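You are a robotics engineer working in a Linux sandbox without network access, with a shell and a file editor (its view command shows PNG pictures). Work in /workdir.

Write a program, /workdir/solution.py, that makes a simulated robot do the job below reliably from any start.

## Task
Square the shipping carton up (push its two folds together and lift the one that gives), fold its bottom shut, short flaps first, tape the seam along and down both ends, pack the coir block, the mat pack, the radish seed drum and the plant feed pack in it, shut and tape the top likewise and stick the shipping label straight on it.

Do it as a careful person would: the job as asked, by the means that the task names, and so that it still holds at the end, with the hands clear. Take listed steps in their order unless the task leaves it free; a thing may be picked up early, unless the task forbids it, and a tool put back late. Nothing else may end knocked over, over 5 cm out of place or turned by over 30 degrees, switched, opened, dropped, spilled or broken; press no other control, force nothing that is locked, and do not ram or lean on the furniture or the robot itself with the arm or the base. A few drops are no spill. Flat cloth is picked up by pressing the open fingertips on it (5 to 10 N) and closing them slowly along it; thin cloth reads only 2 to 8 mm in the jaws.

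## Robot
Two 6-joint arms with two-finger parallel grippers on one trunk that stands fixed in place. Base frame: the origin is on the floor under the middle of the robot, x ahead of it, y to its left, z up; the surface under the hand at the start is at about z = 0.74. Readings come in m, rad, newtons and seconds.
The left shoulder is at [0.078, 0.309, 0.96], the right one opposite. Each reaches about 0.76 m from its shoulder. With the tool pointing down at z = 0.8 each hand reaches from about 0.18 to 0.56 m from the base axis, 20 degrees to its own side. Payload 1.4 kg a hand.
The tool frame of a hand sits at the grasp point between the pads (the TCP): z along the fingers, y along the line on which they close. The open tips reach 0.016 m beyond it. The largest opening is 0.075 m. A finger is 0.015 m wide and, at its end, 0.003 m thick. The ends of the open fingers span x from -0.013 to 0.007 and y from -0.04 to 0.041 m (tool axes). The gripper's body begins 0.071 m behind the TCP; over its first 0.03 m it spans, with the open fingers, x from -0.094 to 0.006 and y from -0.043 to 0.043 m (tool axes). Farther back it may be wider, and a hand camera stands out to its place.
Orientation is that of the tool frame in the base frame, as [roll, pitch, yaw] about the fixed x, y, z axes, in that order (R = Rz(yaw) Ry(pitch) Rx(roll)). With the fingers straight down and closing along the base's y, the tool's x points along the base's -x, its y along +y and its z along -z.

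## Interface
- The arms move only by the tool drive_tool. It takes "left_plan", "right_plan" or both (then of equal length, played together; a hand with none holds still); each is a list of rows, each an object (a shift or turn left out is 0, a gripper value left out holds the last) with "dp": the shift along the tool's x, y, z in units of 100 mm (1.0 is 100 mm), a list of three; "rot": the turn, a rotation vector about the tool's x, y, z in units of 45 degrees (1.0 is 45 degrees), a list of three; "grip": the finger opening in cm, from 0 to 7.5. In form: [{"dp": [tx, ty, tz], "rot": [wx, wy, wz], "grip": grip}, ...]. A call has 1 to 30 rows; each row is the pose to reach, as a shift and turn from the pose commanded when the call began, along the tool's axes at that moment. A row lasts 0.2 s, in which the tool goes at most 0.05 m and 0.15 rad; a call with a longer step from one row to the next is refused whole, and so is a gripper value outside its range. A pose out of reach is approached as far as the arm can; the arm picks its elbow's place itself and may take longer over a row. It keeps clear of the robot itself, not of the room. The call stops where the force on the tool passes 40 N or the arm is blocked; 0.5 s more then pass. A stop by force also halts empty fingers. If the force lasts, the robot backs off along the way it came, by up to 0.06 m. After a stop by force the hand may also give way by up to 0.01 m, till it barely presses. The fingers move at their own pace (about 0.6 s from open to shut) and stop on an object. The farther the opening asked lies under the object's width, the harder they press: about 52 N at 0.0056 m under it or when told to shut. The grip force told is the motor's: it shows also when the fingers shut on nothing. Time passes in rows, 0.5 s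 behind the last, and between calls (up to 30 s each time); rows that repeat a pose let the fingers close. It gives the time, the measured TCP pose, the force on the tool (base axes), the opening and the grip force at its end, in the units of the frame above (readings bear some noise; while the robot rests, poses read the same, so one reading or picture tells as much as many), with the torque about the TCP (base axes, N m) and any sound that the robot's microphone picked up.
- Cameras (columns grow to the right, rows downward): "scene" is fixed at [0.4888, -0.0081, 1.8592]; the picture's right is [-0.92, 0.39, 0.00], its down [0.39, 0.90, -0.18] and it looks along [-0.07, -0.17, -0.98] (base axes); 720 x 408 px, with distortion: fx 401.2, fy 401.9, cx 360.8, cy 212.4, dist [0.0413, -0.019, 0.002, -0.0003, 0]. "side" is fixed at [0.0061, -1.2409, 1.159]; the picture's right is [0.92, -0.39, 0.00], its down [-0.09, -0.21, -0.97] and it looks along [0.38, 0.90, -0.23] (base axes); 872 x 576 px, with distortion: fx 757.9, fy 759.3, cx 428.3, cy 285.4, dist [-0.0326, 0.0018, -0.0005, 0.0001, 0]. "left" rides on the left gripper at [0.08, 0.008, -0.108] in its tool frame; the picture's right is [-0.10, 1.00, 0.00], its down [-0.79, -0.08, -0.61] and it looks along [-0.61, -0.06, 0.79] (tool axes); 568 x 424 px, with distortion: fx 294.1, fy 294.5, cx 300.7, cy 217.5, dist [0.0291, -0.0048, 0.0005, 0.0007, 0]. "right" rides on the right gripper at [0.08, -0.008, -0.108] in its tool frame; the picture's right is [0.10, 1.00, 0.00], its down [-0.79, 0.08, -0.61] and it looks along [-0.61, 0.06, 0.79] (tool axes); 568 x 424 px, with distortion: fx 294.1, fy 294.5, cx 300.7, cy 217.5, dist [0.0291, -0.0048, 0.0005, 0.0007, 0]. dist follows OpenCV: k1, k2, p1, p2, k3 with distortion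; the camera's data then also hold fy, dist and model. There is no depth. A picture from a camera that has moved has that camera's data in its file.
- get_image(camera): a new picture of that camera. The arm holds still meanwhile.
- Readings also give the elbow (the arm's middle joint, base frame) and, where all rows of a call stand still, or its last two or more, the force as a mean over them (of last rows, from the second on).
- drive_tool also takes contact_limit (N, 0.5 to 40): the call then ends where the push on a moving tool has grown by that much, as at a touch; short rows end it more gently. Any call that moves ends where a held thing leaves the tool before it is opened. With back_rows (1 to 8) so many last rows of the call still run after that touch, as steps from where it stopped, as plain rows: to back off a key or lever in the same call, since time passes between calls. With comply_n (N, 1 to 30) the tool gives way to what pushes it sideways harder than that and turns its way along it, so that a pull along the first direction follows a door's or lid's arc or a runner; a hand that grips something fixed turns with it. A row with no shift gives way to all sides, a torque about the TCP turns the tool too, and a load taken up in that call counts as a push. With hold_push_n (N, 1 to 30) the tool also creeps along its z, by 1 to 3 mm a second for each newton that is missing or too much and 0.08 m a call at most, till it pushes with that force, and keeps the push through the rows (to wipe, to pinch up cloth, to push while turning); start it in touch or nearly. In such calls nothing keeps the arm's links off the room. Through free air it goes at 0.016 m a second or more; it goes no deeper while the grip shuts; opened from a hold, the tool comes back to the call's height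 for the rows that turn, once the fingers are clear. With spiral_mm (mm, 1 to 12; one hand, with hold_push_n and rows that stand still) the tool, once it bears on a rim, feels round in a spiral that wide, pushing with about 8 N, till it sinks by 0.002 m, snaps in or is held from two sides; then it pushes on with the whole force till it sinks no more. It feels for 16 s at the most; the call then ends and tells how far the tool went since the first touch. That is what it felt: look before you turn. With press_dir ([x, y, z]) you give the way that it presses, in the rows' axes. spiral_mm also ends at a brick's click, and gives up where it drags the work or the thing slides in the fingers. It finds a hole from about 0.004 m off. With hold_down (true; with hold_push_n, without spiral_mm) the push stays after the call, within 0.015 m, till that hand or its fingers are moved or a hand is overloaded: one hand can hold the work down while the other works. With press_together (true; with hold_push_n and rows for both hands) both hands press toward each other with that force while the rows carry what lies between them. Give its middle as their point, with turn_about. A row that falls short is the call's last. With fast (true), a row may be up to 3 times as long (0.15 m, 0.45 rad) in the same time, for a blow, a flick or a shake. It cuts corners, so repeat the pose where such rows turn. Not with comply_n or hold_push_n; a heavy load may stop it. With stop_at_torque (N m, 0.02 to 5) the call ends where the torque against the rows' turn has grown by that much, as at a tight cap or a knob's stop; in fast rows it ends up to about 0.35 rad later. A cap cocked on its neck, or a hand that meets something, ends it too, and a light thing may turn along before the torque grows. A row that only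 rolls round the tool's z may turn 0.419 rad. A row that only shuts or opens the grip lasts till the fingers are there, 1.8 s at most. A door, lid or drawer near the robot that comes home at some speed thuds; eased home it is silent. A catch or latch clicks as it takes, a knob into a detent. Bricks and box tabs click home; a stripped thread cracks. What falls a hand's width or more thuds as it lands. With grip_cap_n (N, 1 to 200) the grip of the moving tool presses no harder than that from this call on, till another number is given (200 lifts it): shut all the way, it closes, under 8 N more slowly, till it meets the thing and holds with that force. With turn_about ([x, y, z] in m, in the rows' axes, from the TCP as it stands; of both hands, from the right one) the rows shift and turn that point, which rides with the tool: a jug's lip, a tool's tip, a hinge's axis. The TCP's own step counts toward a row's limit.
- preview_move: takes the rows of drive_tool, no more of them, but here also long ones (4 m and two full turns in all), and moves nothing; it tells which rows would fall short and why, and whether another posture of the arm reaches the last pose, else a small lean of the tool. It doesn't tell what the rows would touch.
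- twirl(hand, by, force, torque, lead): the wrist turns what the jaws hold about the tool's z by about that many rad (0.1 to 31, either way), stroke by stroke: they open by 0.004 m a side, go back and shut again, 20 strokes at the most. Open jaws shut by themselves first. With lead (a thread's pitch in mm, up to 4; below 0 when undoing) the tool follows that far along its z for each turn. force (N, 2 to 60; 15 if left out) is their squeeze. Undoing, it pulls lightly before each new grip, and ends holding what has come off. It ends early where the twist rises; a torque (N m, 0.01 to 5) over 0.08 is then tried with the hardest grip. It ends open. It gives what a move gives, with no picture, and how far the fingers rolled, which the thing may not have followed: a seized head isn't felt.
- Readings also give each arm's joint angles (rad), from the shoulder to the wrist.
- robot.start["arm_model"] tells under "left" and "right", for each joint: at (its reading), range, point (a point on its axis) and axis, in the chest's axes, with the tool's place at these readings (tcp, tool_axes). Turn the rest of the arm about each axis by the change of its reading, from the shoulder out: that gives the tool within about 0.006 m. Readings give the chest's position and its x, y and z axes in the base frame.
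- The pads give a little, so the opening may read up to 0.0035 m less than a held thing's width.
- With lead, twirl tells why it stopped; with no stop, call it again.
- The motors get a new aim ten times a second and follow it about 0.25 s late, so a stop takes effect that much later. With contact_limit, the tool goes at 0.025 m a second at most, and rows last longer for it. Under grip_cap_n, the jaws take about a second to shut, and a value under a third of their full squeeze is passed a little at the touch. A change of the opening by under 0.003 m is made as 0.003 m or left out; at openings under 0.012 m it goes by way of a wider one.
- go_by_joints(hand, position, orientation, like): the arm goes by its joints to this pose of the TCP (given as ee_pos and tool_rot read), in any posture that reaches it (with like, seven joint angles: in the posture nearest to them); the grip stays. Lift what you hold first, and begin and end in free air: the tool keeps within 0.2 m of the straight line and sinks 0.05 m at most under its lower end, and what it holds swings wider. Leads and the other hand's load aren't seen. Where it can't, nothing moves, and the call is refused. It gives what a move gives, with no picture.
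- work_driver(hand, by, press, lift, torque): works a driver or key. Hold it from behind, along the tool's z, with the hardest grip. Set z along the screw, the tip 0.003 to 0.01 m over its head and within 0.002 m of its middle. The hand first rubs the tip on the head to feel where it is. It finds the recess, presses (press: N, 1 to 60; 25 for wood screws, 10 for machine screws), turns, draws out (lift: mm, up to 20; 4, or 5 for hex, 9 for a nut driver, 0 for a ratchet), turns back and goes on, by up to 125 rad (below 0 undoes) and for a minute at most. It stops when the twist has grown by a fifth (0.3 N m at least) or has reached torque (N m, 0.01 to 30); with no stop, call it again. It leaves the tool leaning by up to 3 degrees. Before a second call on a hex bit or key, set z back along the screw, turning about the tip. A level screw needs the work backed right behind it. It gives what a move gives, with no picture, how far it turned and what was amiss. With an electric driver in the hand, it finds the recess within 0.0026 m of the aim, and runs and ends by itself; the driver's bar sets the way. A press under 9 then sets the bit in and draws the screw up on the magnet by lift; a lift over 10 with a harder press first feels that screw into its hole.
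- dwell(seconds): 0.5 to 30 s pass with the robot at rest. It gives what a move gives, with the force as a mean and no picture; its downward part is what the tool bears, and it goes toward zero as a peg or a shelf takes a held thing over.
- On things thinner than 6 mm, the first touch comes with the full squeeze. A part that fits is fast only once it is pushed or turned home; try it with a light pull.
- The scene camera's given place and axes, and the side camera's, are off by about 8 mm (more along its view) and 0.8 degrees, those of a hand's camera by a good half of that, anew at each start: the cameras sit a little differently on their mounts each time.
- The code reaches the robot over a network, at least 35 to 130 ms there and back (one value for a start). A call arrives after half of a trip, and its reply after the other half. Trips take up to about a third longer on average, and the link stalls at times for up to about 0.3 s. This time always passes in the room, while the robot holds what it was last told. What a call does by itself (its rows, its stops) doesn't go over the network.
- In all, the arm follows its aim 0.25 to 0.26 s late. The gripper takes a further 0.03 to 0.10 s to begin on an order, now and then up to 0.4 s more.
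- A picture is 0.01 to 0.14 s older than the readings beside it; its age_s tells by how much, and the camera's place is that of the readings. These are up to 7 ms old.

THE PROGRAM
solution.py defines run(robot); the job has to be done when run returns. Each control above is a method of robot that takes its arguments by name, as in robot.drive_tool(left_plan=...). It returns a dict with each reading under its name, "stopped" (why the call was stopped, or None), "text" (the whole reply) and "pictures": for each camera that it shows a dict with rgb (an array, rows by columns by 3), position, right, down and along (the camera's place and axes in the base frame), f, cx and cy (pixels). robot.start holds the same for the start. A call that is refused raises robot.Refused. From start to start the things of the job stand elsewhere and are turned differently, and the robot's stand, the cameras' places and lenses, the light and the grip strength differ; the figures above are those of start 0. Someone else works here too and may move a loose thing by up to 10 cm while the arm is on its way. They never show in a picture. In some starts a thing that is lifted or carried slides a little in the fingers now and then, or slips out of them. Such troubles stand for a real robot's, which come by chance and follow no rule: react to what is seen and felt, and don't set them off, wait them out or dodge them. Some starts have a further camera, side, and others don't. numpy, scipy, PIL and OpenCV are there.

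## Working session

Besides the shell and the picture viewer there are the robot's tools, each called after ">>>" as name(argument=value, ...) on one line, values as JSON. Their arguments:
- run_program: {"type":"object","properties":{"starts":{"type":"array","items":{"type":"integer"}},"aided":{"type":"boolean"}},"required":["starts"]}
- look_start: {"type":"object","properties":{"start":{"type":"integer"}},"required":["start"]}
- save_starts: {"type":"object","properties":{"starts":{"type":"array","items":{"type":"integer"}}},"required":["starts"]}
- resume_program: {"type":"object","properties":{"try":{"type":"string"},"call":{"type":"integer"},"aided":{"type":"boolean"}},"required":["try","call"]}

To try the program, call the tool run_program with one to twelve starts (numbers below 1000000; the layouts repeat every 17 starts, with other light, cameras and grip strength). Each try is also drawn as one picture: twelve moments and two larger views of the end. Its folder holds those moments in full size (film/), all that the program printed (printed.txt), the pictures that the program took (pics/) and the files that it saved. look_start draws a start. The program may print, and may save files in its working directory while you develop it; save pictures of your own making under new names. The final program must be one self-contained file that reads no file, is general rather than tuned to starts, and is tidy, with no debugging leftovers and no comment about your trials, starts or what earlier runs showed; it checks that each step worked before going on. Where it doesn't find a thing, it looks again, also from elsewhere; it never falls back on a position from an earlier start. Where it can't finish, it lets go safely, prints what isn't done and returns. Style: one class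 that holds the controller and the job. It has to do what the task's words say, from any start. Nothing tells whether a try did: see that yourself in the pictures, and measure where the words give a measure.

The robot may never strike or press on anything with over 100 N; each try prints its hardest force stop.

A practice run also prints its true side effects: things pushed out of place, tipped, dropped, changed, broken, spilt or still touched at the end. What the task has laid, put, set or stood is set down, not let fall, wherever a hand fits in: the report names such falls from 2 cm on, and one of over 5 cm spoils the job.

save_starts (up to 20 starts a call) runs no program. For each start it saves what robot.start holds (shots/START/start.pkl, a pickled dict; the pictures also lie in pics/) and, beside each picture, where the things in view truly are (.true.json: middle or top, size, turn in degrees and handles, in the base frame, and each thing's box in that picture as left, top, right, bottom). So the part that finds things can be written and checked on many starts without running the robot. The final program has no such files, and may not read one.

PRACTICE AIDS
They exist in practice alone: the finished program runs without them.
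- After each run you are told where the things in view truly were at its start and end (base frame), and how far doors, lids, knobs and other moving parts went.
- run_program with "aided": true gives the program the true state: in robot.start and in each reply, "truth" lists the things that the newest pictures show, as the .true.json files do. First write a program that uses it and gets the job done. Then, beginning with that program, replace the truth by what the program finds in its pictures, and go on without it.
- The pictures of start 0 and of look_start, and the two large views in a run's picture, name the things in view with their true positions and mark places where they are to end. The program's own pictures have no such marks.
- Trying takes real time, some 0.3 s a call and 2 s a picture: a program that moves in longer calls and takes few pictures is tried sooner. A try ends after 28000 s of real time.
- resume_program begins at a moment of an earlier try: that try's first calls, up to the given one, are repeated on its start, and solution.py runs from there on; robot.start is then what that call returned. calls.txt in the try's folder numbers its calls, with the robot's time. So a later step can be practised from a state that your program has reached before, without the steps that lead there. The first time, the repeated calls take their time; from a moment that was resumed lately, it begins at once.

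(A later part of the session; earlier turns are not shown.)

```bash
cd /workdir && grep -n "check tape\|check roller" runs/107_start89/log.txt | cut -c1-200; sed -n 1215,1250p runs/107_start89/log.txt | grep ">>\|carton\|box" | cut -c1-160; sed -n 2058,2135p runs/107_start89/log.txt | grep -v "spot" | cut -c1-170; ls runs/107_start89/pics | wc -l
```

```text
1262:   check roller [0.0, -0.013, 0.003] 0.8241785
1343:   check tape False 38 7.5 ripriprip ripriprip ripripripriprip 
1413:   check roller [0.0, -0.015, 0.0] 0.8572879
1491:   check tape False 38 7.5 riprip ripriprip ripripripriprip 
1561:   check roller [0.0, -0.016, -0.001] 0.82899475
1639:   check tape False 38 7.5 riprip ripriprip ripripripriprip 
1708:   check roller [0.0, -0.014, -0.002] 0.85969007
1787:   check tape False 38 7.5 riprip ripripriprip ripripripripriprip 
1856:   check roller [0.0, -0.001, -0.003] 0.85788566
1936:   check tape True 38 7.5 riprip ripriprip ripripripripriprip riprip
>> standing the carton bottom up at -24 degrees
      box b:94,92,53,49 t:0,0,1,0 w87 [0.376, -0.11, 0.859] y-35 t90
      box b:94,92,78,49 t:0,0,0,2 w87 [0.393, -0.085, 0.859] y-35 t90
      box b:94,92,65,49 t:0,0,0,2 w87 [0.398, -0.079, 0.859] y-35 t90
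TROUBLE the flap is not in the fingers carry_carton:1443
      box b:94,92,64,49 t:0,0,0,2 w87 [0.398, -0.079, 0.859] y-35 t90
      box b:94,92,68,49 t:0,0,1,1 w87 [0.395, -0.085, 0.859] y-35 t90
      box b:94,92,53,49 t:0,0,1,1 w87 [0.395, -0.085, 0.859] y-35 t90
   carton 0.84/538 at 441,-26,863 y-35 w86 95,86,55,51 -1,0,4,1 err 0,-2,4 max 4
== 896 standing the carton bottom up at -24 degrees
>> taping the bottom
>> packing the mat pack
   slot [90.0, 0.0, -5.0, -12.0, 0.028, 0.017, 1.0]
   slot [90.0, 0.0, -5.0, -12.0, 0.015, 0.017, 1.0]
   pack left 9.811 [9.8, -0.002, 0.1, 0.019]
 1457 2618s R 317,-394,1033 e-1,1,1 r0 F5,0,4 g0
 1458 2620s L 422,317,827 e-3,1,1 r1 F-9,-2,0 g75
   confirm mat  1.00/1.0 err 5,-2,4 0
 1462 2624s L 421,317,766 e0,1,0 r0 F1,0,3 g75
 1463 2625s L 422,315,765 e1,-1,-1 r0 F-7,0,2 g75
 1464 2627s L 423,315,764 e2,-1,-2 r1 F-10,0,3 g49
 1465 2629s L 419,314,823 e-2,-1,-4 r1 F0,1,-4 g49 [3,2,-4 t2]
 1466 2632s L 379,35,970 e-2,1,0 r1 F-6,6,-3 g49 [0,1,-3 t12]
   confirm 0.84/244 at 424,-30,787 y90 w88 90,90,90,90 0,2,0,1 err 0,-1,2 max 2
 1470 2636s L 380,35,852 e-2,1,0 r0 F-10,8,-2 g49 [2,1,-4 t12]
      box b:92,90,90,90 t:0,0,1,0 w87 [0.347, -0.034, 0.785] y91 t90
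 1471 2637s L 381,34,854 e-1,0,1 r0 F-9,7,-1 g49 [1,1,-4 t12]
 1472 2640s L 386,30,791 e4,-4,4 r2 F3,-1,4 g49 [1,1,-5 t11]
      box b:92,90,90,90 t:0,0,1,0 w87 [0.348, -0.033, 0.785] y91 t90
 1473 2641s L 387,30,792 e0,0,0 r0 F0,-1,1 g60 [-1,-1,-23 t0]
    ! left hand out of reach, approached as far as the arm can : row 1 (row 1: the arm can't take that pose from this posture; short by 0.0 m and 0.052 rad)
      box b:92,90,90,90 t:0,0,1,0 w87 [0.348, -0.032, 0.785] y90 t90
 1474 2644s L 375,40,948 e-7,7,-21 r0 F8,-6,2 g60
      box b:92,90,90,90 t:0,-1,0,0 w87 [0.341, -0.021, 0.785] y90 t90
 1476 2648s L 345,130,958 e1,3,-1 r1 F7,-2,1 g0
 1478 2652s R 337,-197,965 e0,-2,-3 r1 F-8,0,-3 g0
   guesses [0.71, 0.71, 0.71, 0.71] 0.711
   carton 0.71/515 at 417,-16,787 y90 w87 90,90,90,90 0,2,0,-1 err -1,2,2 max 2
== 1484 packing the mat pack
   park True False [0.37, -0.675, 0.765] 29.786 0.067 0.0 0.375 0.052
>> packing the coir block
   slot [90.0, 0.0, -10.0, 12.0, 0.028, 0.007, 1.0]
   slot [90.0, 0.0, -5.0, 12.0, 0.028, 0.014, 1.0]
   pack left 6.998 [5.1, 0.002, 0.12, 0.012]
 1485 2661s R 314,-395,1034 e-3,0,2 r0 F4,-1,4 g0
 1486 2664s L 441,166,828 e-1,-2,-1 r1 F-9,4,0 g75
   confirm coir 0.88/1.0 err 0,1,4 3
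NEAR pick:1842 {'l:feed': 2}
 1490 2668s L 450,188,777 e-8,-1,8 r1 F-7,0,7 g75
NEAR pick:1843 {'l:feed': 2}
 1491 2669s L 452,201,771 e-5,12,1 r3 F-9,2,4 g75
NEAR pick:1843 {'l:feed': -4}
 1492 2671s L 456,197,768 e-1,8,-2 r1 F-6,1,6 g57
NEAR pick:1846 {'l:feed': -23}
 1493 2672s L 456,197,817 e-2,8,-13 r2 F0,-1,-5 g55 [-8,7,-7 t6]
NEAR lower_in:2015 {'l:feed': -16}
 1494 2676s L 391,-70,967 e16,8,-4 r4 F-6,8,-5 g52 [13,-4,-30 t63]
      box b:92,90,90,90 t:0,2,0,0 w87 [0.22, -0.127, 0.78] y58 t86
      box b:92,90,90,90 t:0,2,0,0 w87 [0.221, -0.128, 0.78] y58 t86
   confirm 0.03/187 at 421,-24,790 y92 w87 90,90,90,90 -2,2,0,-1 err 113,147,4 max 186
TROUBLE the carton has moved pack:2009 lower_in:2016 confirm:1284
 1498 2679s L 395,-69,965 e6,2,-2 r1 F6,-4,3 g52 [15,-2,-30 t61]
      box b:92,90,90,90 t:0,2,0,0 w87 [0.221, -0.128, 0.781] y58 t87
 1499 2681s L 391,-71,1043 e3,0,-10 r1 F-1,-1,-5 g52 [16,-2,-31 t57]
      box b:92,90,90,90 t:0,1,0,0 w87 [0.223, -0.129, 0.784] y58 t90
 1500 2685s L 392,208,823 e-4,0,3 r1 F0,0,8 g52 [12,-3,-28 t57]
 1501 2687s L 394,208,770 e-1,0,0 r1 F0,0,4 g52 [-10,-3,-1 t3]
 1502 2688s L 394,209,767 e-2,1,-3 r1 F0,0,5 g52 [-11,-2,0 t1]
 1503 2690s L 394,209,767 e-2,1,-2 r0 F0,0,1 g74 [-11,-2,-2 t0]
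 1504 2691s L 395,208,829 e-1,0,-1 r1 F0,1,-4 g74
 1505 2692s L 392,209,828 e-3,0,-1 r1 F-8,2,1 g74 R 313,-398,1037 e-1,-1,3 r1 F4,0,4 g0
 1506 2693s R 313,-399,1037 e-2,-2,3 r1 F3,-1,5 g15
 1507 2695s R 316,-400,1069 e2,-3,-5 r1 F-3,3,-5 g15
 1508 2696s R 315,-394,1032 e-3,1,0 r0 F4,-2,4 g15
 1509 2699s L 315,390,1020 e-1,-1,2 r1 F6,0,3 g74
 1510 2702s L 331,150,961 e-4,1,-3 r1 F-8,1,-2 g0
 1511 2705s R 343,-189,946 e0,-1,-3 r1 F-7,0,-2 g0
   guesses [0.08, 0.08, 0.07, 0.07, 0.06, 0.08, 0.09] 0.133
   carton 0.13/518 at 380,38,790 y80 w87 90,90,90,90 0,5,-6,-2 err 90,205,6 max 234
TROUBLE the carton is not to be made out observe:1266 find_carton:1255
 1517 2714s L 328,148,960 e-3,0,-1 r1 F-1,1,3 g0 R 343,-188,947 e0,0,0 r0 F-4,1,0 g0
 1518 2715s L 326,148,959 e-4,-1,-3 r2 F1,0,2 g15
780
```

View /workdir/runs/107_start89/film.png

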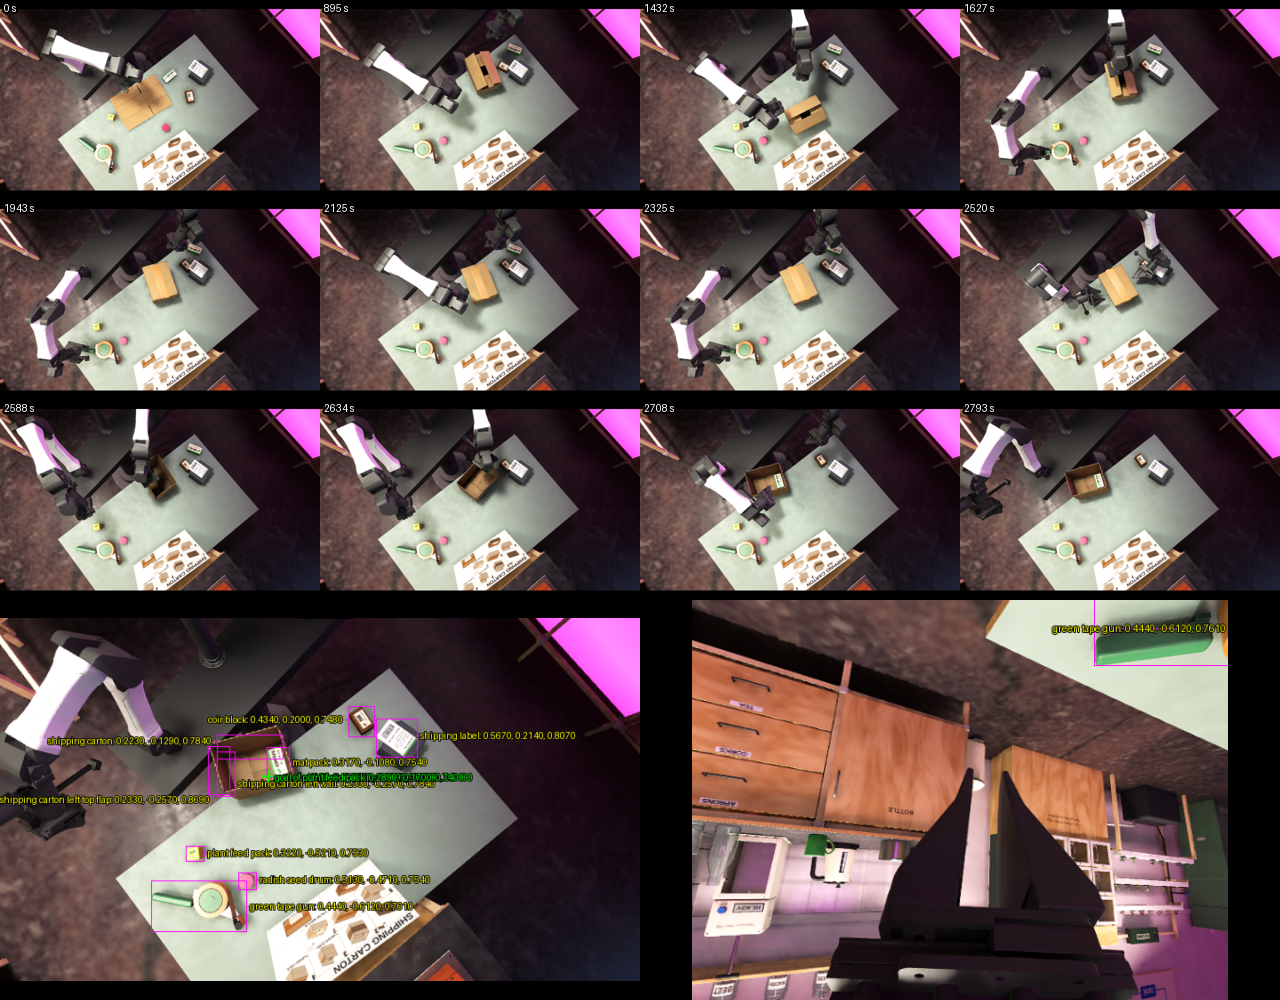

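```bash
cd /workdir && sed -n 1250,1345p runs/107_start89/log.txt | grep -v "^ *box" | cut -c1-150 | sed -n '1,14p;52,80p'; cat src/25_looks.py | sed -n '1,22p;68,119p'
```

```text
>> taping the bottom
 897 1616s R 389,-661,824 e-2,2,-1 r1 F-7,12,0 g60
   confirm None
   spot gun 0.65/1.0 NO err 4,-2,4 2
 901 1620s R 388,-660,763 e-2,3,-2 r1 F0,1,2 g60
 902 1621s R 390,-661,762 e-1,2,-3 r0 F-6,9,3 g60
 903 1622s R 390,-661,762 e-1,2,-3 r0 F-6,11,2 g22
 904 1624s R 390,-659,808 e-1,4,-7 r1 F-1,2,-9 g22 [-5,1,-3 t1 c88,19,-4]
 905 1626s L 410,-6,989 e-2,-1,-3 r1 F-8,7,-4 g75
   confirm 0.90/308 at 441,-25,861 y-35 w86 95,85,52,49 -1,0,4,0 err 0,-2,2 max 3
 912 1636s R 555,-103,1174 e2,2,-2 r1 F11,1,1 g22 [2,4,8 t90 c95,20,8]
 913 1638s R 554,-102,1175 e0,2,-1 r1 F7,1,-2 g22 [1,4,8 t90 c95,20,8]
   check roller [0.0, -0.013, 0.003] 0.8241785
 916 1643s L 404,2,920 e-7,7,-9 r3 F2,-2,24 g36
   roll -0.016 [0.02, 0.003, 0.014] [-0.2, -0.3, 0.0] -9,4,13 rip
 938 1684s R 453,-18,1121 e0,0,-1 r0 F7,1,6 g22 [-4,4,8 t90 c89,20,7] L 470,33,919 e-6,5,-10 r2 F0,3,23 g71
   roll 0.008 [-0.009, -0.0, 0.014] [-0.1, -0.3, 0.0] -9,4,13 rip
NEAR guide_gun:1683 {'arms': 2}
 939 1686s R 408,14,1120 e-1,0,0 r0 F6,1,7 g22 [-4,3,8 t90 c90,20,7] L 470,33,919 e-6,5,-10 r2 F0,4,22 g71
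   roll 0.032 [-0.033, -0.0, 0.014] [-0.1, -0.3, 0.0] -9,4,13 rip
NEAR guide_gun:1683 {'arms': 1}
 940 1688s R 363,44,1116 e-1,-1,1 r0 F6,2,7 g22 [-4,3,8 t90 c90,21,7] L 470,33,919 e-6,5,-10 r2 F-1,5,22 g71
   roll 0.056 [-0.058, -0.0, 0.014] [0.0, -0.2, 0.0] -9,4,13 rip
 941 1690s R 330,66,1110 e-2,-1,1 r1 F1,-2,6 g22 [-4,3,8 t90 c90,21,8] L 470,33,919 e-6,5,-10 r2 F0,4,23 g71
   roll 0.073 [-0.078, -0.002, 0.014] [0.2, -0.1, 0.0] -9,4,13 rip
 942 1692s R 312,85,1102 e4,1,0 r0 F2,-1,7 g22 [-4,4,8 t90 c90,22,8] L 470,33,918 e-7,5,-10 r2 F0,4,22 g71
   roll 0.087 [-0.085, 0.003, 0.014] [0.1, -0.3, 0.0] -9,4,13 
 943 1693s R 305,90,1100 e4,1,0 r1 F3,-1,8 g22 [-3,4,8 t90 c90,21,7] L 470,33,919 e-6,5,-9 r2 F-2,3,23 g71
   roll 0.091 [-0.088, 0.003, 0.014] [-0.0, -0.5, 0.0] -9,3,13 
 944 1696s R 250,126,1053 e1,1,0 r1 F1,0,1 g22 [-3,1,6 t90 c90,19,6] L 470,32,920 e-6,4,-9 r2 F-3,4,22 g71
   hover [0.012, -0.001, 0.001]
 945 1698s R 260,121,1060 e-5,7,5 r2 F-2,10,-2 g22 [-5,-3,7 t91 c88,15,7] L 470,32,920 e-6,4,-9 r2 F-3,3,21 g71
   landed [-0.123, 0.01, -0.014]
 946 1699s R 264,117,1059 e4,0,4 r1 F-7,-4,-6 g22 [-6,-1,7 t91 c87,14,6] L 469,31,919 e-7,3,-10 r2 F-2,1,22 g71
   roll 0.145 [-0.12, 0.003, -0.016] [-0.0, -0.2, -0.3] -10,3,13 
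 947 1701s R 265,116,1039 e2,0,-2 r1 F-9,5,1 g22 [-6,-2,8 t90 c87,14,7] L 469,31,919 e-8,3,-10 r2 F-2,1,20 g71
   roll 0.159 [-0.121, -0.0, -0.034] [-0.0, -0.2, -0.3] -12,1,13 
 948 1702s R 266,115,1039 e0,1,0 r0 F-8,6,0 g22 [-7,-2,7 t90 c86,14,7] L 469,31,919 e-7,3,-10 r2 F-1,1,20 g71
   roll 0.161 [-0.121, 0.001, -0.036] [-0.0, -0.1, -0.0] -12,1,13 
 949 1703s R 266,115,1028 e1,2,-1 r0 F-7,3,1 g22 [-7,-2,8 t90 c87,13,7] L 469,31,919 e-7,3,-10 r2 F-2,1,21 g71
   roll 0.171 [-0.121, 0.002, -0.046] [-0.0, -0.2, -0.0] -12,0,13 
 950 1705s R 267,115,1028 e0,2,-1 r0 F-8,8,-1 g22 [-7,-2,7 t90 c87,13,7] L 468,31,918 e-8,3,-10 r2 F0,1,22 g71
   roll 0.171 [-0.12, 0.002, -0.046] [-0.0, -0.2, -0.0] -12,0,13 


# A pixel has a colour if all its terms are positive; light, red and blue are its tints relative to the table's.
COLOURS = {"table": lambda light, red, blue: (light + 0.7, 0.22 - light, 0.14 - abs(red), 0.16 - abs(blue - 0.03)),
           "white": lambda light, red, blue: (light - 0.15, 0.22 - abs(red - 0.1), 0.25 - abs(blue - 0.05)),
           "dark": lambda light, red, blue: (-0.3 - light, 0.35 - abs(red - 0.15), blue + 0.1),
           "card": lambda light, red, blue: (red - blue - 0.28, red - 0.1, light + 1.6),
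           "brown": lambda light, red, blue: (-0.05 - light, red - blue - 0.25, red - 0.1),
           "red": lambda light, red, blue: (red - 0.4, blue - 0.05, red - blue - 0.15),
           "yellow": lambda light, red, blue: (light + 0.6, red - blue - 0.35, -0.15 - blue - 1.3 * red, red + 0.1),
           "green": lambda light, red, blue: (-light, -0.09 - red, 0.1 - blue),
           "orange": lambda light, red, blue: (light + 0.8, red - 0.2, red - blue - 0.5)}


def rim(length, width, *heights, at=0.0):
    steps = np.linspace(-0.5, 0.5, 7)
    return vec(*[(at + a * length, b * width, z) for a, b, z in product(steps, steps, heights) if max(abs(a), abs(b)) == 0.5])


def circle(radius, z, middle=ZERO):
    return middle + radius * rot(Z, np.arange(0, 360, 15))[..., 0] + z * Z

    return 15 if is_round(good) else 90 if abs(good.size[0] - good.size[1]) < 0.004 else 180


def relative_tints(view, z):
    """A picture's tints less those of the table nearby, which cancels the light and the camera's cast."""
    image = tints(cv2.GaussianBlur(view.rgb, (3, 3), 0.6))
    small = image[4::8, 4::8]
    row, column = np.indices(small.shape[:2]) * 8 + 4
    ground = on_level(view, np.c_[column.ravel(), row.ravel()], z).reshape(small.shape)
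    likely = view.open[4::8, 4::8] * np.exp(-norm((ground[..., :2] - (0.55, 0)) / (0.35, 0.6)) ** 4) * (small[..., 0] > 4)
    weight = likely * np.exp(-norm((small - (4.95, -0.09, -0.09)) / (0.5, 0.13, 0.13)) ** 2) + 1e-12
    for blur in (200, 200, 8, 5):
        level = np.average(small, (0, 1), weight[..., None] + 0 * small)
        local = cv2.GaussianBlur(weight[..., None] * (small - level), (0, 0), blur)
        level = level + local / (cv2.GaussianBlur(weight, (0, 0), blur)[..., None] + 0.003)
        weight = likely ** 0.3 * np.exp(-norm((small - level) / (0.25, 0.06, 0.06)) ** 2) + 1e-12
    return image - cv2.resize(level.astype(np.float32), image.shape[1::-1])


def nearness(view, boxes):
    """For each pixel, the inverse of the depth at which it shows one of the boxes."""
    row, column = np.indices(view.rgb.shape[:2])[:, ::2, ::2] + 0.5
    depth = first_hits(view.p, rays(view, np.dstack([column, row])), boxes, -0.004).reshape(row.shape)
    return cv2.resize(np.float32(1 / depth), view.rgb.shape[1::-1])


def shown(view, points):
    """The pixels of points, and how far nothing hides them."""
    pixels = project(view, points)
    return pixels, sample(view.open, pixels) * (sample(view.nearness, pixels) * ((points - view.p) @ view.R[:, 2]) < 1)


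def colour_map(view, colour):
    """For each pixel, how surely it has one of the named colours."""
    if colour not in view.maps:
        inside = np.max([np.min(COLOURS[name](*cv2.split(view.tints)), 0) for name in colour.strip("-").split()], 0)
        view.maps[colour] = np.clip(0.5 + (-5 if "-" in colour else 5) * inside, 0, 1)
    return view.maps[colour]


def likeness(views, looks, poses):
    """How well the pictures show a thing at each pose (x, y, z, yaw), and which share of it they show at all."""
    R, scores, shares = np.swapaxes(rot(Z, poses[:, 3]), 1, 2), [], []
    for colour, points in looks:
        seen = hits = 0
        for view in views:
            pixels, weight = shown(view, poses[:, None, :3] + points @ R)
            seen, hits = seen + weight, hits + weight * sample(colour_map(view, colour), pixels)
        scores.append(((hits + 0.4 * np.maximum(1 - seen, 0)) / np.maximum(seen, 1)).mean(1))
        shares.append(np.minimum(seen, 1).mean(1))
    return np.exp(np.log(np.array(scores) + 0.02).mean(0)), np.mean(shares, 0)
```

```bash
cd /workdir && cat off.py | head -80; grep -n "def solid" -A22 src/10_shapes.py
```

```text
"""offline helpers: from off import *"""
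import glob,os,json,sys
os.chdir('/workdir')
exec(compile(''.join(open(f).read() for f in sorted(glob.glob('src/[0-8]*.py')))+open('dev.py').read(),'/workdir/lib.py','exec'))
os.system('rm -f v/a.png; cat src/[0-8]*.py dev.py > lib.py')
np.set_printoptions(precision=3,suppress=True,linewidth=200)
def log(*a): QUIET or print(*[np.round(x,3).tolist() if isinstance(x,(np.ndarray,float)) else x for x in a])
def load(f):
    v,st=pickle.loads(zlib.decompress(open(f,'rb').read())); s=Packer.__new__(Packer); vars(s).update(st)
    for a in s.arms.values(): a.error=np.r_[a.error,0][:13]
    v.open=v.open.astype(np.float32); v.tints=relative_tints(v,s.table_z); v.maps={}; v.nearness=0*v.open; up(s); v.warmth=warmth(v.rgb); s.rehearsal=None
    return s,v
def views(d,cam=''): return sorted(glob.glob(f'runs/{d}/view*{cam}.pk'))
def shot(n):
    return Packer(Record(start=pickle.load(open(f'shots/{n}/start.pkl','rb'))))
def truth(n): return {t['name']:t for f in glob.glob(f'shots/{n}/pics/*.true.json') for t in json.load(open(f))['things']}
def mont(ims,cols,w,out='v/a.png'):
    ims=[cv2.resize(i,(w,int(i.shape[0]*w/i.shape[1])),interpolation=cv2.INTER_AREA if w<i.shape[1] else cv2.INTER_CUBIC) for i in ims]; h=max(i.shape[0] for i in ims)
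    ims=[np.pad(i,((0,h-i.shape[0]),(0,0),(0,0))) for i in ims]; ims+=[ims[0]*0]*(-len(ims)%cols)
    cv2.imwrite(out,np.vstack([np.hstack(ims[i:i+cols]) for i in range(0,len(ims),cols)])[...,::-1])
def masked(v):
    im=v.rgb.copy(); cv2.drawContours(im,cv2.findContours(v.open.astype(np.uint8),cv2.RETR_LIST,cv2.CHAIN_APPROX_NONE)[0],-1,(0,255,255),1); return im
def dots(im,P,col=(255,0,0),r=1):
    for p in np.reshape(P,(-1,2)): cv2.circle(im,np.round(p*16).astype(int).tolist(),int(r*16),col,-1,cv2.LINE_AA,4)
    return im
def text(im,t): cv2.putText(im,str(t),(4,22),0,0.7,(255,255,0),2); return im
def scene(n):
    """a Dev controller for a layout, filled from truth, arms stowed"""
    s=shot(n); s.__class__=Dev; T={k.replace('shipping carton ',''):t for k,t in truth(n).items()}
    s.robot=Record(T=T,fake=True); s.things={k:true_thing(T,k) for k in LOOKS if true_thing(T,k)}; s.table_z=min(t['foot_top_z'][0] for t in T.values() if 'foot_top_z' in t)
    for h in SIDE: s.arms[h].q=vec(-75*DEG,-.35,2,.9,np.pi/2,0)
    return s
SCENES=pickle.load(open('scenes.pk','rb'))
def full(n):
    s=shot(n); s.table_z,th=SCENES[n]; s.things=dict(th); s.table=s.things.pop('table')
    for h in SIDE: s.arms[h].q=vec(-75*DEG,-.35,2,.9,np.pi/2,0)
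    return s
def mark(r,n):
    _,name,st,T=pickle.loads(zlib.decompress(open(glob.glob(f'runs/{r}*/mark_{n}.pk')[0],'rb').read())); s=Packer.__new__(Packer); vars(s).update(st); s.T=T; up(s); return s
def marks(r):
    import re
    return sorted(int(re.findall(r'mark_(\d+)',f)[0]) for f in glob.glob(f'runs/{r}/mark_*.pk'))
def up(s):
    for k,t in s.things.items(): t.size=getattr(t,'size',GOODS.get(k))
    if isinstance(s.packed,set): s.packed={}
    s.fallen=getattr(s,'fallen',set()); s.moved=getattr(s,'moved',set())
def drymark(n,text,k=0):
    b=[x for x in open(f'/tmp/dry/{n}/log.txt').read().split('\n== ')[1:] if text in x][k]
    _,name,st,T=pickle.loads(zlib.decompress(open(f'/tmp/dry/{n}/mark_{b.split()[0]}.pk','rb').read())); s=Packer.__new__(Packer); vars(s).update(st); up(s); return s
50:def solid(thing):
51-    """Boxes that fill a thing. A carton has its origin in its middle, the gun in its handle, the rest on the table."""
52-    if thing.kind == "carton":
53-        boxes = carton_plates(thing).values()
54-        if thing.angle < 5:
55-            boxes = [Box(ZERO, vec((LENGTH + WIDTH) / 2, HEIGHT / 2 + FLAP, 0.006), EYE)]
56-    elif thing.kind == "gun":
57-        boxes = [Box(ZERO, vec(0.061, 0.011, 0.017), EYE), Box(ROLL, vec(0.05, 0.05, 0.029), EYE),
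58-                 Box(vec(0.2, -0.02, 0), vec(0.048, 0.018, 0.029), rot(Z, -25))]
59-    elif thing.kind == "leaflet":
60-        boxes = [Box(vec(0.095, 0, 0.132), vec(0.163, 0.21, 0.004), rot(Y, -55)),
61-                 Box(vec(0.12, 0, 0.04), vec(0.075, 0.21, 0.04), EYE)]
62-    elif thing.kind == "feeder":
63-        boxes = [Box(0.0375 * Z, vec(0.06, 0.06, 0.0375), EYE), Box(vec(-0.07, 0, 0.075), vec(0.014, 0.038, 0.001), EYE)]
64-    else:
65-        boxes = [Box(thing.size[2] / 2 * Z, thing.size / 2, EYE)]
66-    return placed(boxes, thing.p, thing.R)
67-
68-
69-def changed(thing, **changes):
70-    return Record(**{**vars(thing), **changes})
71-
72-
```

```bash
cd /workdir && sed -n 1250,1364p runs/107_start89/log.txt | cut -c1-150 | tail -32 | grep -v spot; echo; sed -n 1844,1940p runs/107_start89/log.txt | grep -v "^ *box\|NEAR" | cut -c1-130 | tail -24; ls runs/107_start89 | grep view | awk -F_ '{print}' | sed -n '1,3p'; ls runs/107_start89 | grep -c view
```

```text
   roll 0.171 [-0.121, 0.002, -0.046] [-0.0, -0.2, -0.0] -12,0,13 
 950 1705s R 267,115,1028 e0,2,-1 r0 F-8,8,-1 g22 [-7,-2,7 t90 c87,13,7] L 468,31,918 e-8,3,-10 r2 F0,1,22 g71
   roll 0.171 [-0.12, 0.002, -0.046] [-0.0, -0.2, -0.0] -12,0,13 
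 951 1706s R 266,115,1020 e0,1,1 r0 F-6,4,1 g22 [-7,-2,8 t90 c87,13,7] L 469,31,918 e-7,3,-10 r2 F-2,0,22 g71
   roll 0.181 [-0.12, 0.002, -0.054] [-0.0, -0.3, -0.1] -12,0,13 
 952 1708s R 279,105,1031 e-1,1,3 r1 F-4,3,-9 g22 [-5,-2,7 t91 c89,14,7] L 469,30,918 e-7,2,-10 r2 F1,1,22 g71
    ! heard : snap
 953 1711s R 255,122,1134 e2,0,1 r1 F-2,1,-10 g22 [-4,-2,8 t90 c89,15,8]
 954 1713s L 475,27,956 e-1,-1,-2 r1 F-1,1,-5 g71
      box b:94,92,90,90 t:0,0,1,1 w87 [0.399, -0.096, 0.859] y-32 t90
   check tape False 38 7.5 ripriprip ripriprip ripripripriprip 
 955 1717s L 317,391,1022 e0,0,4 r1 F5,1,6 g71
 957 1726s R 390,-663,817 e-1,0,2 r0 F-7,12,-4 g22 [-2,1,0 t4 c91,20,-7]
 958 1729s R 394,-664,773 e4,-1,8 r1 F0,0,0 g22 [-2,2,1 t3 c90,21,-5]
 959 1730s R 393,-664,762 e3,0,-3 r2 F0,1,5 g22 [-2,1,1 t0 c92,20,-3]
 960 1731s R 388,-665,756 e-3,-2,-9 r1 F0,0,4 g52 [3,0,5 t0 c97,18,6]
 961 1732s R 389,-662,818 e-2,1,-7 r1 F-1,0,-4 g52
 962 1738s R 367,-141,1010 e0,1,-2 r1 F8,0,3 g0
 963 1741s L 375,106,1012 e-2,0,-3 r1 F-8,2,-5 g0
   carton 0.85/510 at 442,-31,864 y-32 w86 89,90,92,87 0,0,2,1 err 0,1,5 max 5
== 969 taping the bottom
   park True False [0.36, -0.681, 0.765] 29.986 0.059 0.0 0.403 0.052
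>> taping the bottom

   hover [0.011, -0.001, 0.002]
 1366 2462s R 233,43,1064 e-8,4,6 r2 F-3,7,-2 g22 [-1,-2,8 t93 c92,16,3] L 472,10,918 e0,3,-10 r1 F3,-1,20 g69
   landed [-0.123, 0.008, -0.013]
 1367 2463s R 240,37,1064 e4,-5,5 r2 F-3,3,-9 g22 [-1,-3,8 t93 c93,15,3] L 471,11,918 e-1,3,-11 r1 F1,-1,21 g69
   roll 0.145 [-0.118, -0.003, -0.015] [-0.0, 0.2, -0.4] -5,1,1 rip
 1368 2465s R 241,39,1039 e2,-2,-6 r2 F-10,2,1 g22 [-2,-3,8 t90 c92,14,3] L 470,10,918 e-2,3,-11 r1 F3,-1,21 g69
   roll 0.159 [-0.121, -0.006, -0.039] [-0.0, 0.6, -0.0] -8,-2,1 rip
 1369 2466s R 243,38,1039 e1,0,-4 r1 F-10,3,0 g22 [-2,-2,8 t91 c92,13,3] L 470,10,918 e-2,3,-11 r1 F4,0,21 g69
   roll 0.161 [-0.121, -0.003, -0.039] [0.0, 0.2, 0.2] -9,-3,1 
 1370 2467s R 244,40,1032 e1,2,-1 r0 F-10,3,2 g22 [-2,-2,8 t92 c91,13,3] L 470,10,918 e-2,3,-11 r1 F4,0,21 g69
   roll 0.171 [-0.121, 0.001, -0.046] [0.0, 0.1, 0.2] -10,-3,1 
 1371 2468s R 245,39,1032 e1,2,-1 r0 F-8,7,-1 g22 [-1,-2,8 t92 c92,13,3] L 469,10,918 e-3,3,-11 r2 F4,-1,20 g69
   roll 0.171 [-0.12, 0.002, -0.047] [0.0, -0.1, 0.1] -10,-3,1 
 1372 2470s R 245,38,1019 e1,1,-4 r0 F-9,2,2 g22 [-2,-2,8 t91 c91,13,3] L 469,10,918 e-3,3,-11 r2 F0,-1,20 g69
   roll 0.181 [-0.121, 0.0, -0.06] [0.0, -0.1, 0.3] -10,-4,1 
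 1373 2471s R 258,30,1032 e-2,-1,0 r1 F-5,1,-9 g22 [0,-2,8 t92 c94,14,4] L 470,11,918 e-2,3,-10 r2 F0,0,20 g69
    ! heard : snap
 1374 2475s R 233,41,1140 e1,-2,3 r1 F-1,1,-10 g22 [1,-1,9 t93 c93,16,5]
 1375 2477s L 471,10,958 e-1,3,0 r3 F-1,1,-5 g69
   check tape True 38 7.5 riprip ripriprip ripripripripriprip riprip
 1376 2481s L 316,392,1021 e0,1,3 r1 F4,0,4 g69
 1378 2490s R 399,-658,816 e-2,0,1 r0 F-8,12,-4 g22 [0,1,-1 t3 c93,19,-6]
 1379 2492s R 403,-658,771 e2,-1,6 r1 F-1,1,-1 g22 [0,2,0 t2 c93,20,-5]
 1380 2493s R 402,-659,762 e1,-1,-3 r1 F3,-3,5 g22 [2,1,-1 t0 c95,20,-2]
view0000_scene.pk
view0003_scene.pk
view0006_left.pk
337
```

```bash
cd /workdir && grep -l "check tape False" runs/09[4-9]*/log.txt runs/10*/log.txt; cat > t5.py <<'E'
from off import *
V=[f for f in views('107_start89') if 350<=int(f.split('view')[1][:4])<=381]
print([f.split('/')[-1] for f in V])
ims=[]
for f in [V[0],V[1],V[-1]]:
    s,v=load(f); g=s.things['gun']
    im=v.rgb.copy()
    for c,P in LOOKS['gun']:
        px=project(v,g.p+P@g.R.T); t=sample(v.tints,px); print(v.camera,c,np.median(t,0),sample(colour_map(v,c),px).mean().round(2), np.median(sample(v.rgb.astype(np.float32),px),0))
    ims.append(im)
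    m=np.dstack([colour_map(v,'orange'),colour_map(v,'green'),0*v.open])*255; ims.append(m.astype(np.uint8))
mont(ims,2,480)
E
python3 t5.py
```

```text
runs/094_start42/log.txt
runs/097_start35/log.txt
runs/103_start68/log.txt
runs/107_start89/log.txt
runs/107_start90/log.txt
['view0352_right.pk', 'view0353_scene.pk', 'view0365_left.pk', 'view0367_right.pk', 'view0368_scene.pk', 'view0371_scene.pk', 'view0374_right.pk', 'view0377_right.pk', 'view0380_right.pk']
right green [-0.852 -0.258 -0.195] 0.89 [ 60.938 102.641  63.001]
right green [0. 0. 0.] 0.33 [0. 0. 0.]
right orange [0. 0. 0.] 0.25 [0. 0. 0.]
scene green [-1.061 -0.046 -0.085] 0.47 [62.357 67.379 52.748]
scene green [-0.14  -0.127 -0.134] 0.64 [174.287 193.355 152.951]
scene orange [ 0.205  0.103 -0.115] 0.08 [253.741 224.969 178.992]
right green [-1.294 -0.321 -0.204] 0.94 [50.367 75.307 55.342]
right green [-0.713 -0.555 -0.375] 1.0 [ 94.124 178.191 106.81 ]
right orange [ 0.194  0.433 -0.967] 0.95 [243.639 158.473  50.056]
```

View /workdir/v/a.png

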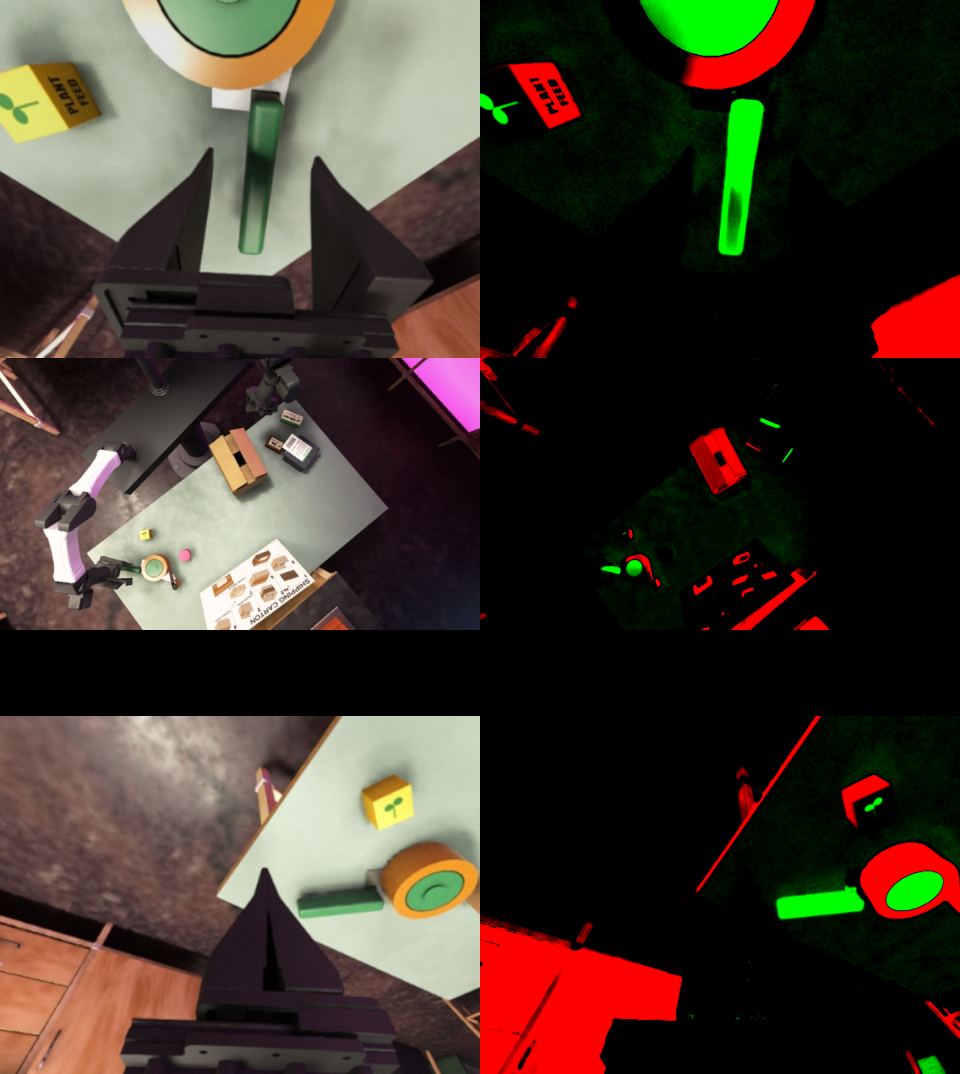

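```bash
cd /workdir && export OMP_NUM_THREADS=1; cat > t5.py <<'E'
from off import *
R=sorted(glob.glob('runs/10[367]_*')+glob.glob('runs/09[479]_*'))
new=[LOOKS['gun'][0],LOOKS['gun'][1],("orange white",LOOKS['gun'][2][1])]
out=[]
for r in R:
    V=views(r[5:],'scene')
    if len(V)<3: continue
    s,v=load(V[2]); s2,v=load(V[1])
    if 'gun' not in s.things: continue
    g=s.things['gun']; row=[]
    for L in (LOOKS['gun'],new):
        a=search([v],L,s2.table_z+0.029,lambda p:norm(p-g.p)<0.1); b=search([v],L,s2.table_z+0.029,lambda p:(norm(p-g.p)>0.25)&(s.inside_table(p,(0.02,0.2))>0))
        row+=[a.score,b.score,a.p]
    out.append((row[0],row[3],row[1],row[4],1000*norm(row[2]-row[5])))
out=np.array(out); print(len(out)); print(np.percentile(out,[0,5,50,95,100],0))
E
python3 t5.py; grep -h "check tape" runs/094_start42/log.txt runs/097_start35/log.txt runs/103_start68/log.txt runs/107_start90/log.txt
```

```text
71
[[ 0.473  0.473  0.198  0.267  0.   ]
 [ 0.5    0.671  0.214  0.283  0.   ]
 [ 1.011  1.011  0.366  0.363  0.   ]
 [ 1.02   1.02   0.443  0.437  0.623]
 [ 1.02   1.02   0.465  0.459 18.469]]
   check tape False 38 7.5 riprip ripriprip ripripripripriprip 
   check tape True 38 7.5 riprip ripriprip ripripripripriprip rip
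   check tape True 38 7.5 rip, riprip ripriprip ripripripripriprip rip
   check tape False 38 7.5 ripriprip ripriprip ripripripripriprip 
   check tape True 38 7.5 ripriprip ripriprip ripripripripriprip riprip
   check tape True 38 7.5 rip, , ripriprip ripriprip ripripripriprip rip
   check tape False 38 7.5 ripriprip ripriprip ripripripripripriprip 
   check tape True 38 7.5 ripriprip ripriprip ripripripripriprip rip
   check tape True 38 7.5 rip ripriprip ripripripripriprip riprip
   check tape False 38 7.5 rip, , ripsnap, riprip ripriprip ripripripripriprip riprip
   check tape True 38 7.5 rip, riprip ripriprip ripripripripriprip riprip
```

```bash
cd /workdir && export OMP_NUM_THREADS=1; cat > t5.py <<'E'
from off import *
V=[f for f in views('107_start89') if 1486<=int(f.split('view')[1][:4])<=1515]
print([f.split('/')[-1] for f in V])
s,v=load(V[0]); print(s.things['feeder'].p,heading(s.things['feeder'].R[:,0]), s.things['coir block'].p, heading(s.things['coir block'].R[:,0]))
mont([load(f)[1].rgb for f in V if 'scene' not in f or '151' in f][:6],3,420)
E
python3 t5.py; grep -n "coir" runs/107_start89/log.txt | grep -v "NO\|spot" | head; grep -n "spot feed\|relocate" runs/107_start89/log.txt | head
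```

```text
['view1488_left.pk', 'view1489_scene.pk', 'view1496_left.pk', 'view1497_scene.pk', 'view1513_left.pk', 'view1515_right.pk']
[0.595 0.214 0.736] 4.9122383845351125 [0.475 0.175 0.736] -166.7625544618327
114:>> moving the coir block aside
117:   confirm coir 0.86/1.0 err 3,-1,4 1
139:== 150 moving the coir block aside
2094:>> packing the coir block
2100:   confirm coir 0.88/1.0 err 0,1,4 3
7:   spot feed 1.00/1.0 at 564,212 5
46:   spot feed 1.00/1.0 err 2,-2,4 -0
63:   relocate right [0.325, -0.525, 0.736] 0.249 0.0 0.019
89:   relocate left [0.45, 0.325, 0.736] 0.884 0.0 0.047
115:   relocate left [0.475, 0.175, 0.736] 5.317 1.601 0.011
143:   relocate right [0.525, -0.475, 0.736] 2.676 0.776 0.065
```

View /workdir/v/a.png

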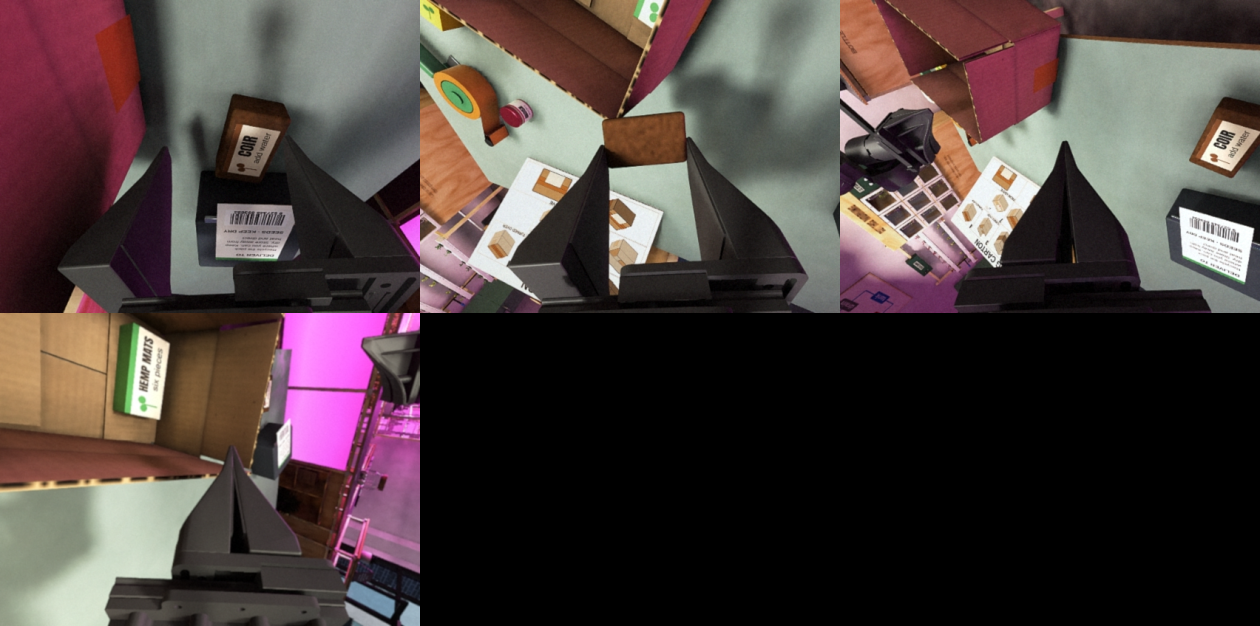

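```bash
cd /workdir && export OMP_NUM_THREADS=1; cat > e108.py <<'E'
from ed import *
sub('''("orange", circle(0.042, 0.025, ROLL))''','''("orange white", circle(0.042, 0.025, ROLL))''')
sub('''heard.append(self.roll_tape(0.145, 0.161))''','''heard.append(self.roll_tape(0.145, 0.161) or self.roll_tape(0.145, 0.171))''')
sub('''    def clearance(self, hand, balls, touch=(), ignore=(), extra=()):
        """Gap to the surroundings. The fingers and what they hold may meet the things named in touch."""
''','''    def clearance(self, *arguments, **options):
        return self.gaps(*arguments, **options).min(-1)

    def gaps(self, hand, balls, touch=(), ignore=(), extra=()):
        """Gaps to each part of the surroundings. The fingers and what they hold may meet the things named in touch."""
''')
sub('''            gaps.append(ball_gap(balls, self.balls(OTHER[hand])) - 0.01)
        return np.min(gaps, 0)
''','''            gaps.append(ball_gap(balls, self.balls(OTHER[hand])) - 0.01)
        return np.stack(gaps, -1)
''')
sub('''        ends = self.clearance(hand, self.balls(hand, np.array([start, goal]), grip))
''','''        ends = self.gaps(hand, self.balls(hand, np.array([start, goal]), grip))
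''')
sub('''            need = np.minimum(*(gap - 0.004 + want * norm(q - end) for gap, end in zip(ends, (start, goal))))
            return self.clearance(hand, self.balls(hand, q, grip)) > np.minimum(need, want)
''','''            need = np.minimum(*(np.minimum(gap, max(gap.min(), 0.004)) - 0.004 + want * norm(q - end)[:, None] for gap, end in zip(ends, (start, goal))))
            return (self.gaps(hand, self.balls(hand, q, grip)) > np.minimum(need, want)).all(-1)
''')
sub('''        gap = np.min([self.free_room(around, (name,)).min(1), self.zone_gap(around).min(1),''','''        gap = np.min([self.free_room(np.hstack([around, around + 0.04 * Z]), (name,)).min(1), self.zone_gap(around).min(1),''')
sub('''            flaps = best.flaps | {(wall, end): self.scan_flap(views, best, (wall, end)) for wall in WALLS}
''','''            covered = min(best.flaps[wall, end] for wall in LONG) > 35
            flaps = best.flaps | {(wall, end): self.scan_flap(views, best, (wall, end)) for wall in (LONG if covered else WALLS)}
''')
E
python3 e108.py; cat > t5.py <<'E'
from off import *
V=[f for f in views('107_start89') if 1513<=int(f.split('view')[1][:4])<=1516]
L=[load(f) for f in V]; s=L[-1][0]; vs=[v for _,v in L]
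guess=s.things['carton']
points = np.vstack([lattice(plate._replace(half=plate.half * (0.93, 0.93, 0)), 3)[::3] for plate in carton_plates(guess).values()])
for some in (vs,vs[-1:]):
  for allow in (lambda p: norm(p - guess.p) < 0.35, lambda p: (norm(p - guess.p) < 0.35)&(s.inside_table(p)>-0.02)):
    f=search(some, [("card", points @ guess.R.T)], guess.p[2], allow, range(-90, 90, 10))
    c=s.fit_carton(vs, changed(guess, p=f.p, R=f.R @ guess.R),(24, 14, 8, 5, 3))
    print(f.p,heading(f.R[:,0]),f.score,f.seen,c.score,c.p)
mont([v.rgb for v in vs]+[np.dstack([colour_map(v,'card')*255*v.open]*3).astype(np.uint8) for v in vs],3,420)
E
python3 t5.py; grep -n "not to be made" -B22 -A22 runs/107_start88/log.txt | grep ">>\|carton\|box\|guesses" | cut -c1-150
```

```text
[ 0.297 -0.278  0.787] 7.996223132695238 0.987232 0.9814815 0.06779661016949153 [ 0.3  -0.27  0.79]
[ 0.297 -0.278  0.787] 7.969689567097346 0.9872347 0.9814815 0.06779661016949153 [ 0.3  -0.27  0.79]
[ 0.274 -0.157  0.787] -33.809757138074744 0.8164041 0.75058776 0.7114093959731543 [ 0.286 -0.164  0.79 ]
[ 0.274 -0.157  0.787] -33.86648074562077 0.81638247 0.75136536 0.7114093959731543 [ 0.286 -0.164  0.79 ]
574-      box b:92,93,90,90 t:0,0,0,0 w88 [0.403, -0.101, 0.849] y73 t89
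576-      box b:92,93,90,90 t:0,0,0,0 w88 [0.399, -0.101, 0.864] y167 t94
578-      box b:92,93,90,90 t:0,0,0,0 w88 [0.389, -0.094, 0.813] y157 t87
580-      box b:92,93,90,90 t:0,0,0,0 w88 [0.397, -0.097, 0.804] y161 t87
582-      box b:92,93,90,90 t:0,0,0,0 w88 [0.396, -0.098, 0.804] y161 t87
584-      box b:92,93,90,90 t:0,0,0,0 w88 [0.401, -0.105, 0.791] y161 t79
587-   guesses [0.44, 0.32, 0.4, 0.24, 0.42, 0.23, 0.23] 0.442
588-      box b:92,92,90,90 t:0,0,0,0 w88 [0.401, -0.105, 0.791] y161 t79
589-   carton 0.44/450 at 427,-29,801 y162 w90 90,90,90,90 -1,-7,1,-2 err 4,4,-5 max 21
590:TROUBLE the carton is not to be made out observe:1266 find_carton:1255
595-      box b:91,92,90,90 t:0,0,0,0 w88 [0.401, -0.105, 0.791] y161 t79
602-   guesses [0.44, 0.31, 0.4, 0.27, 0.4, 0.42, 0.24] 0.446
603-   carton 0.47/465 at 429,-25,796 y162 w90 90,90,90,90 -4,-9,-24,-2 err 5,8,-11 max 26
611-== 486 tipping the carton onto its bottom
```

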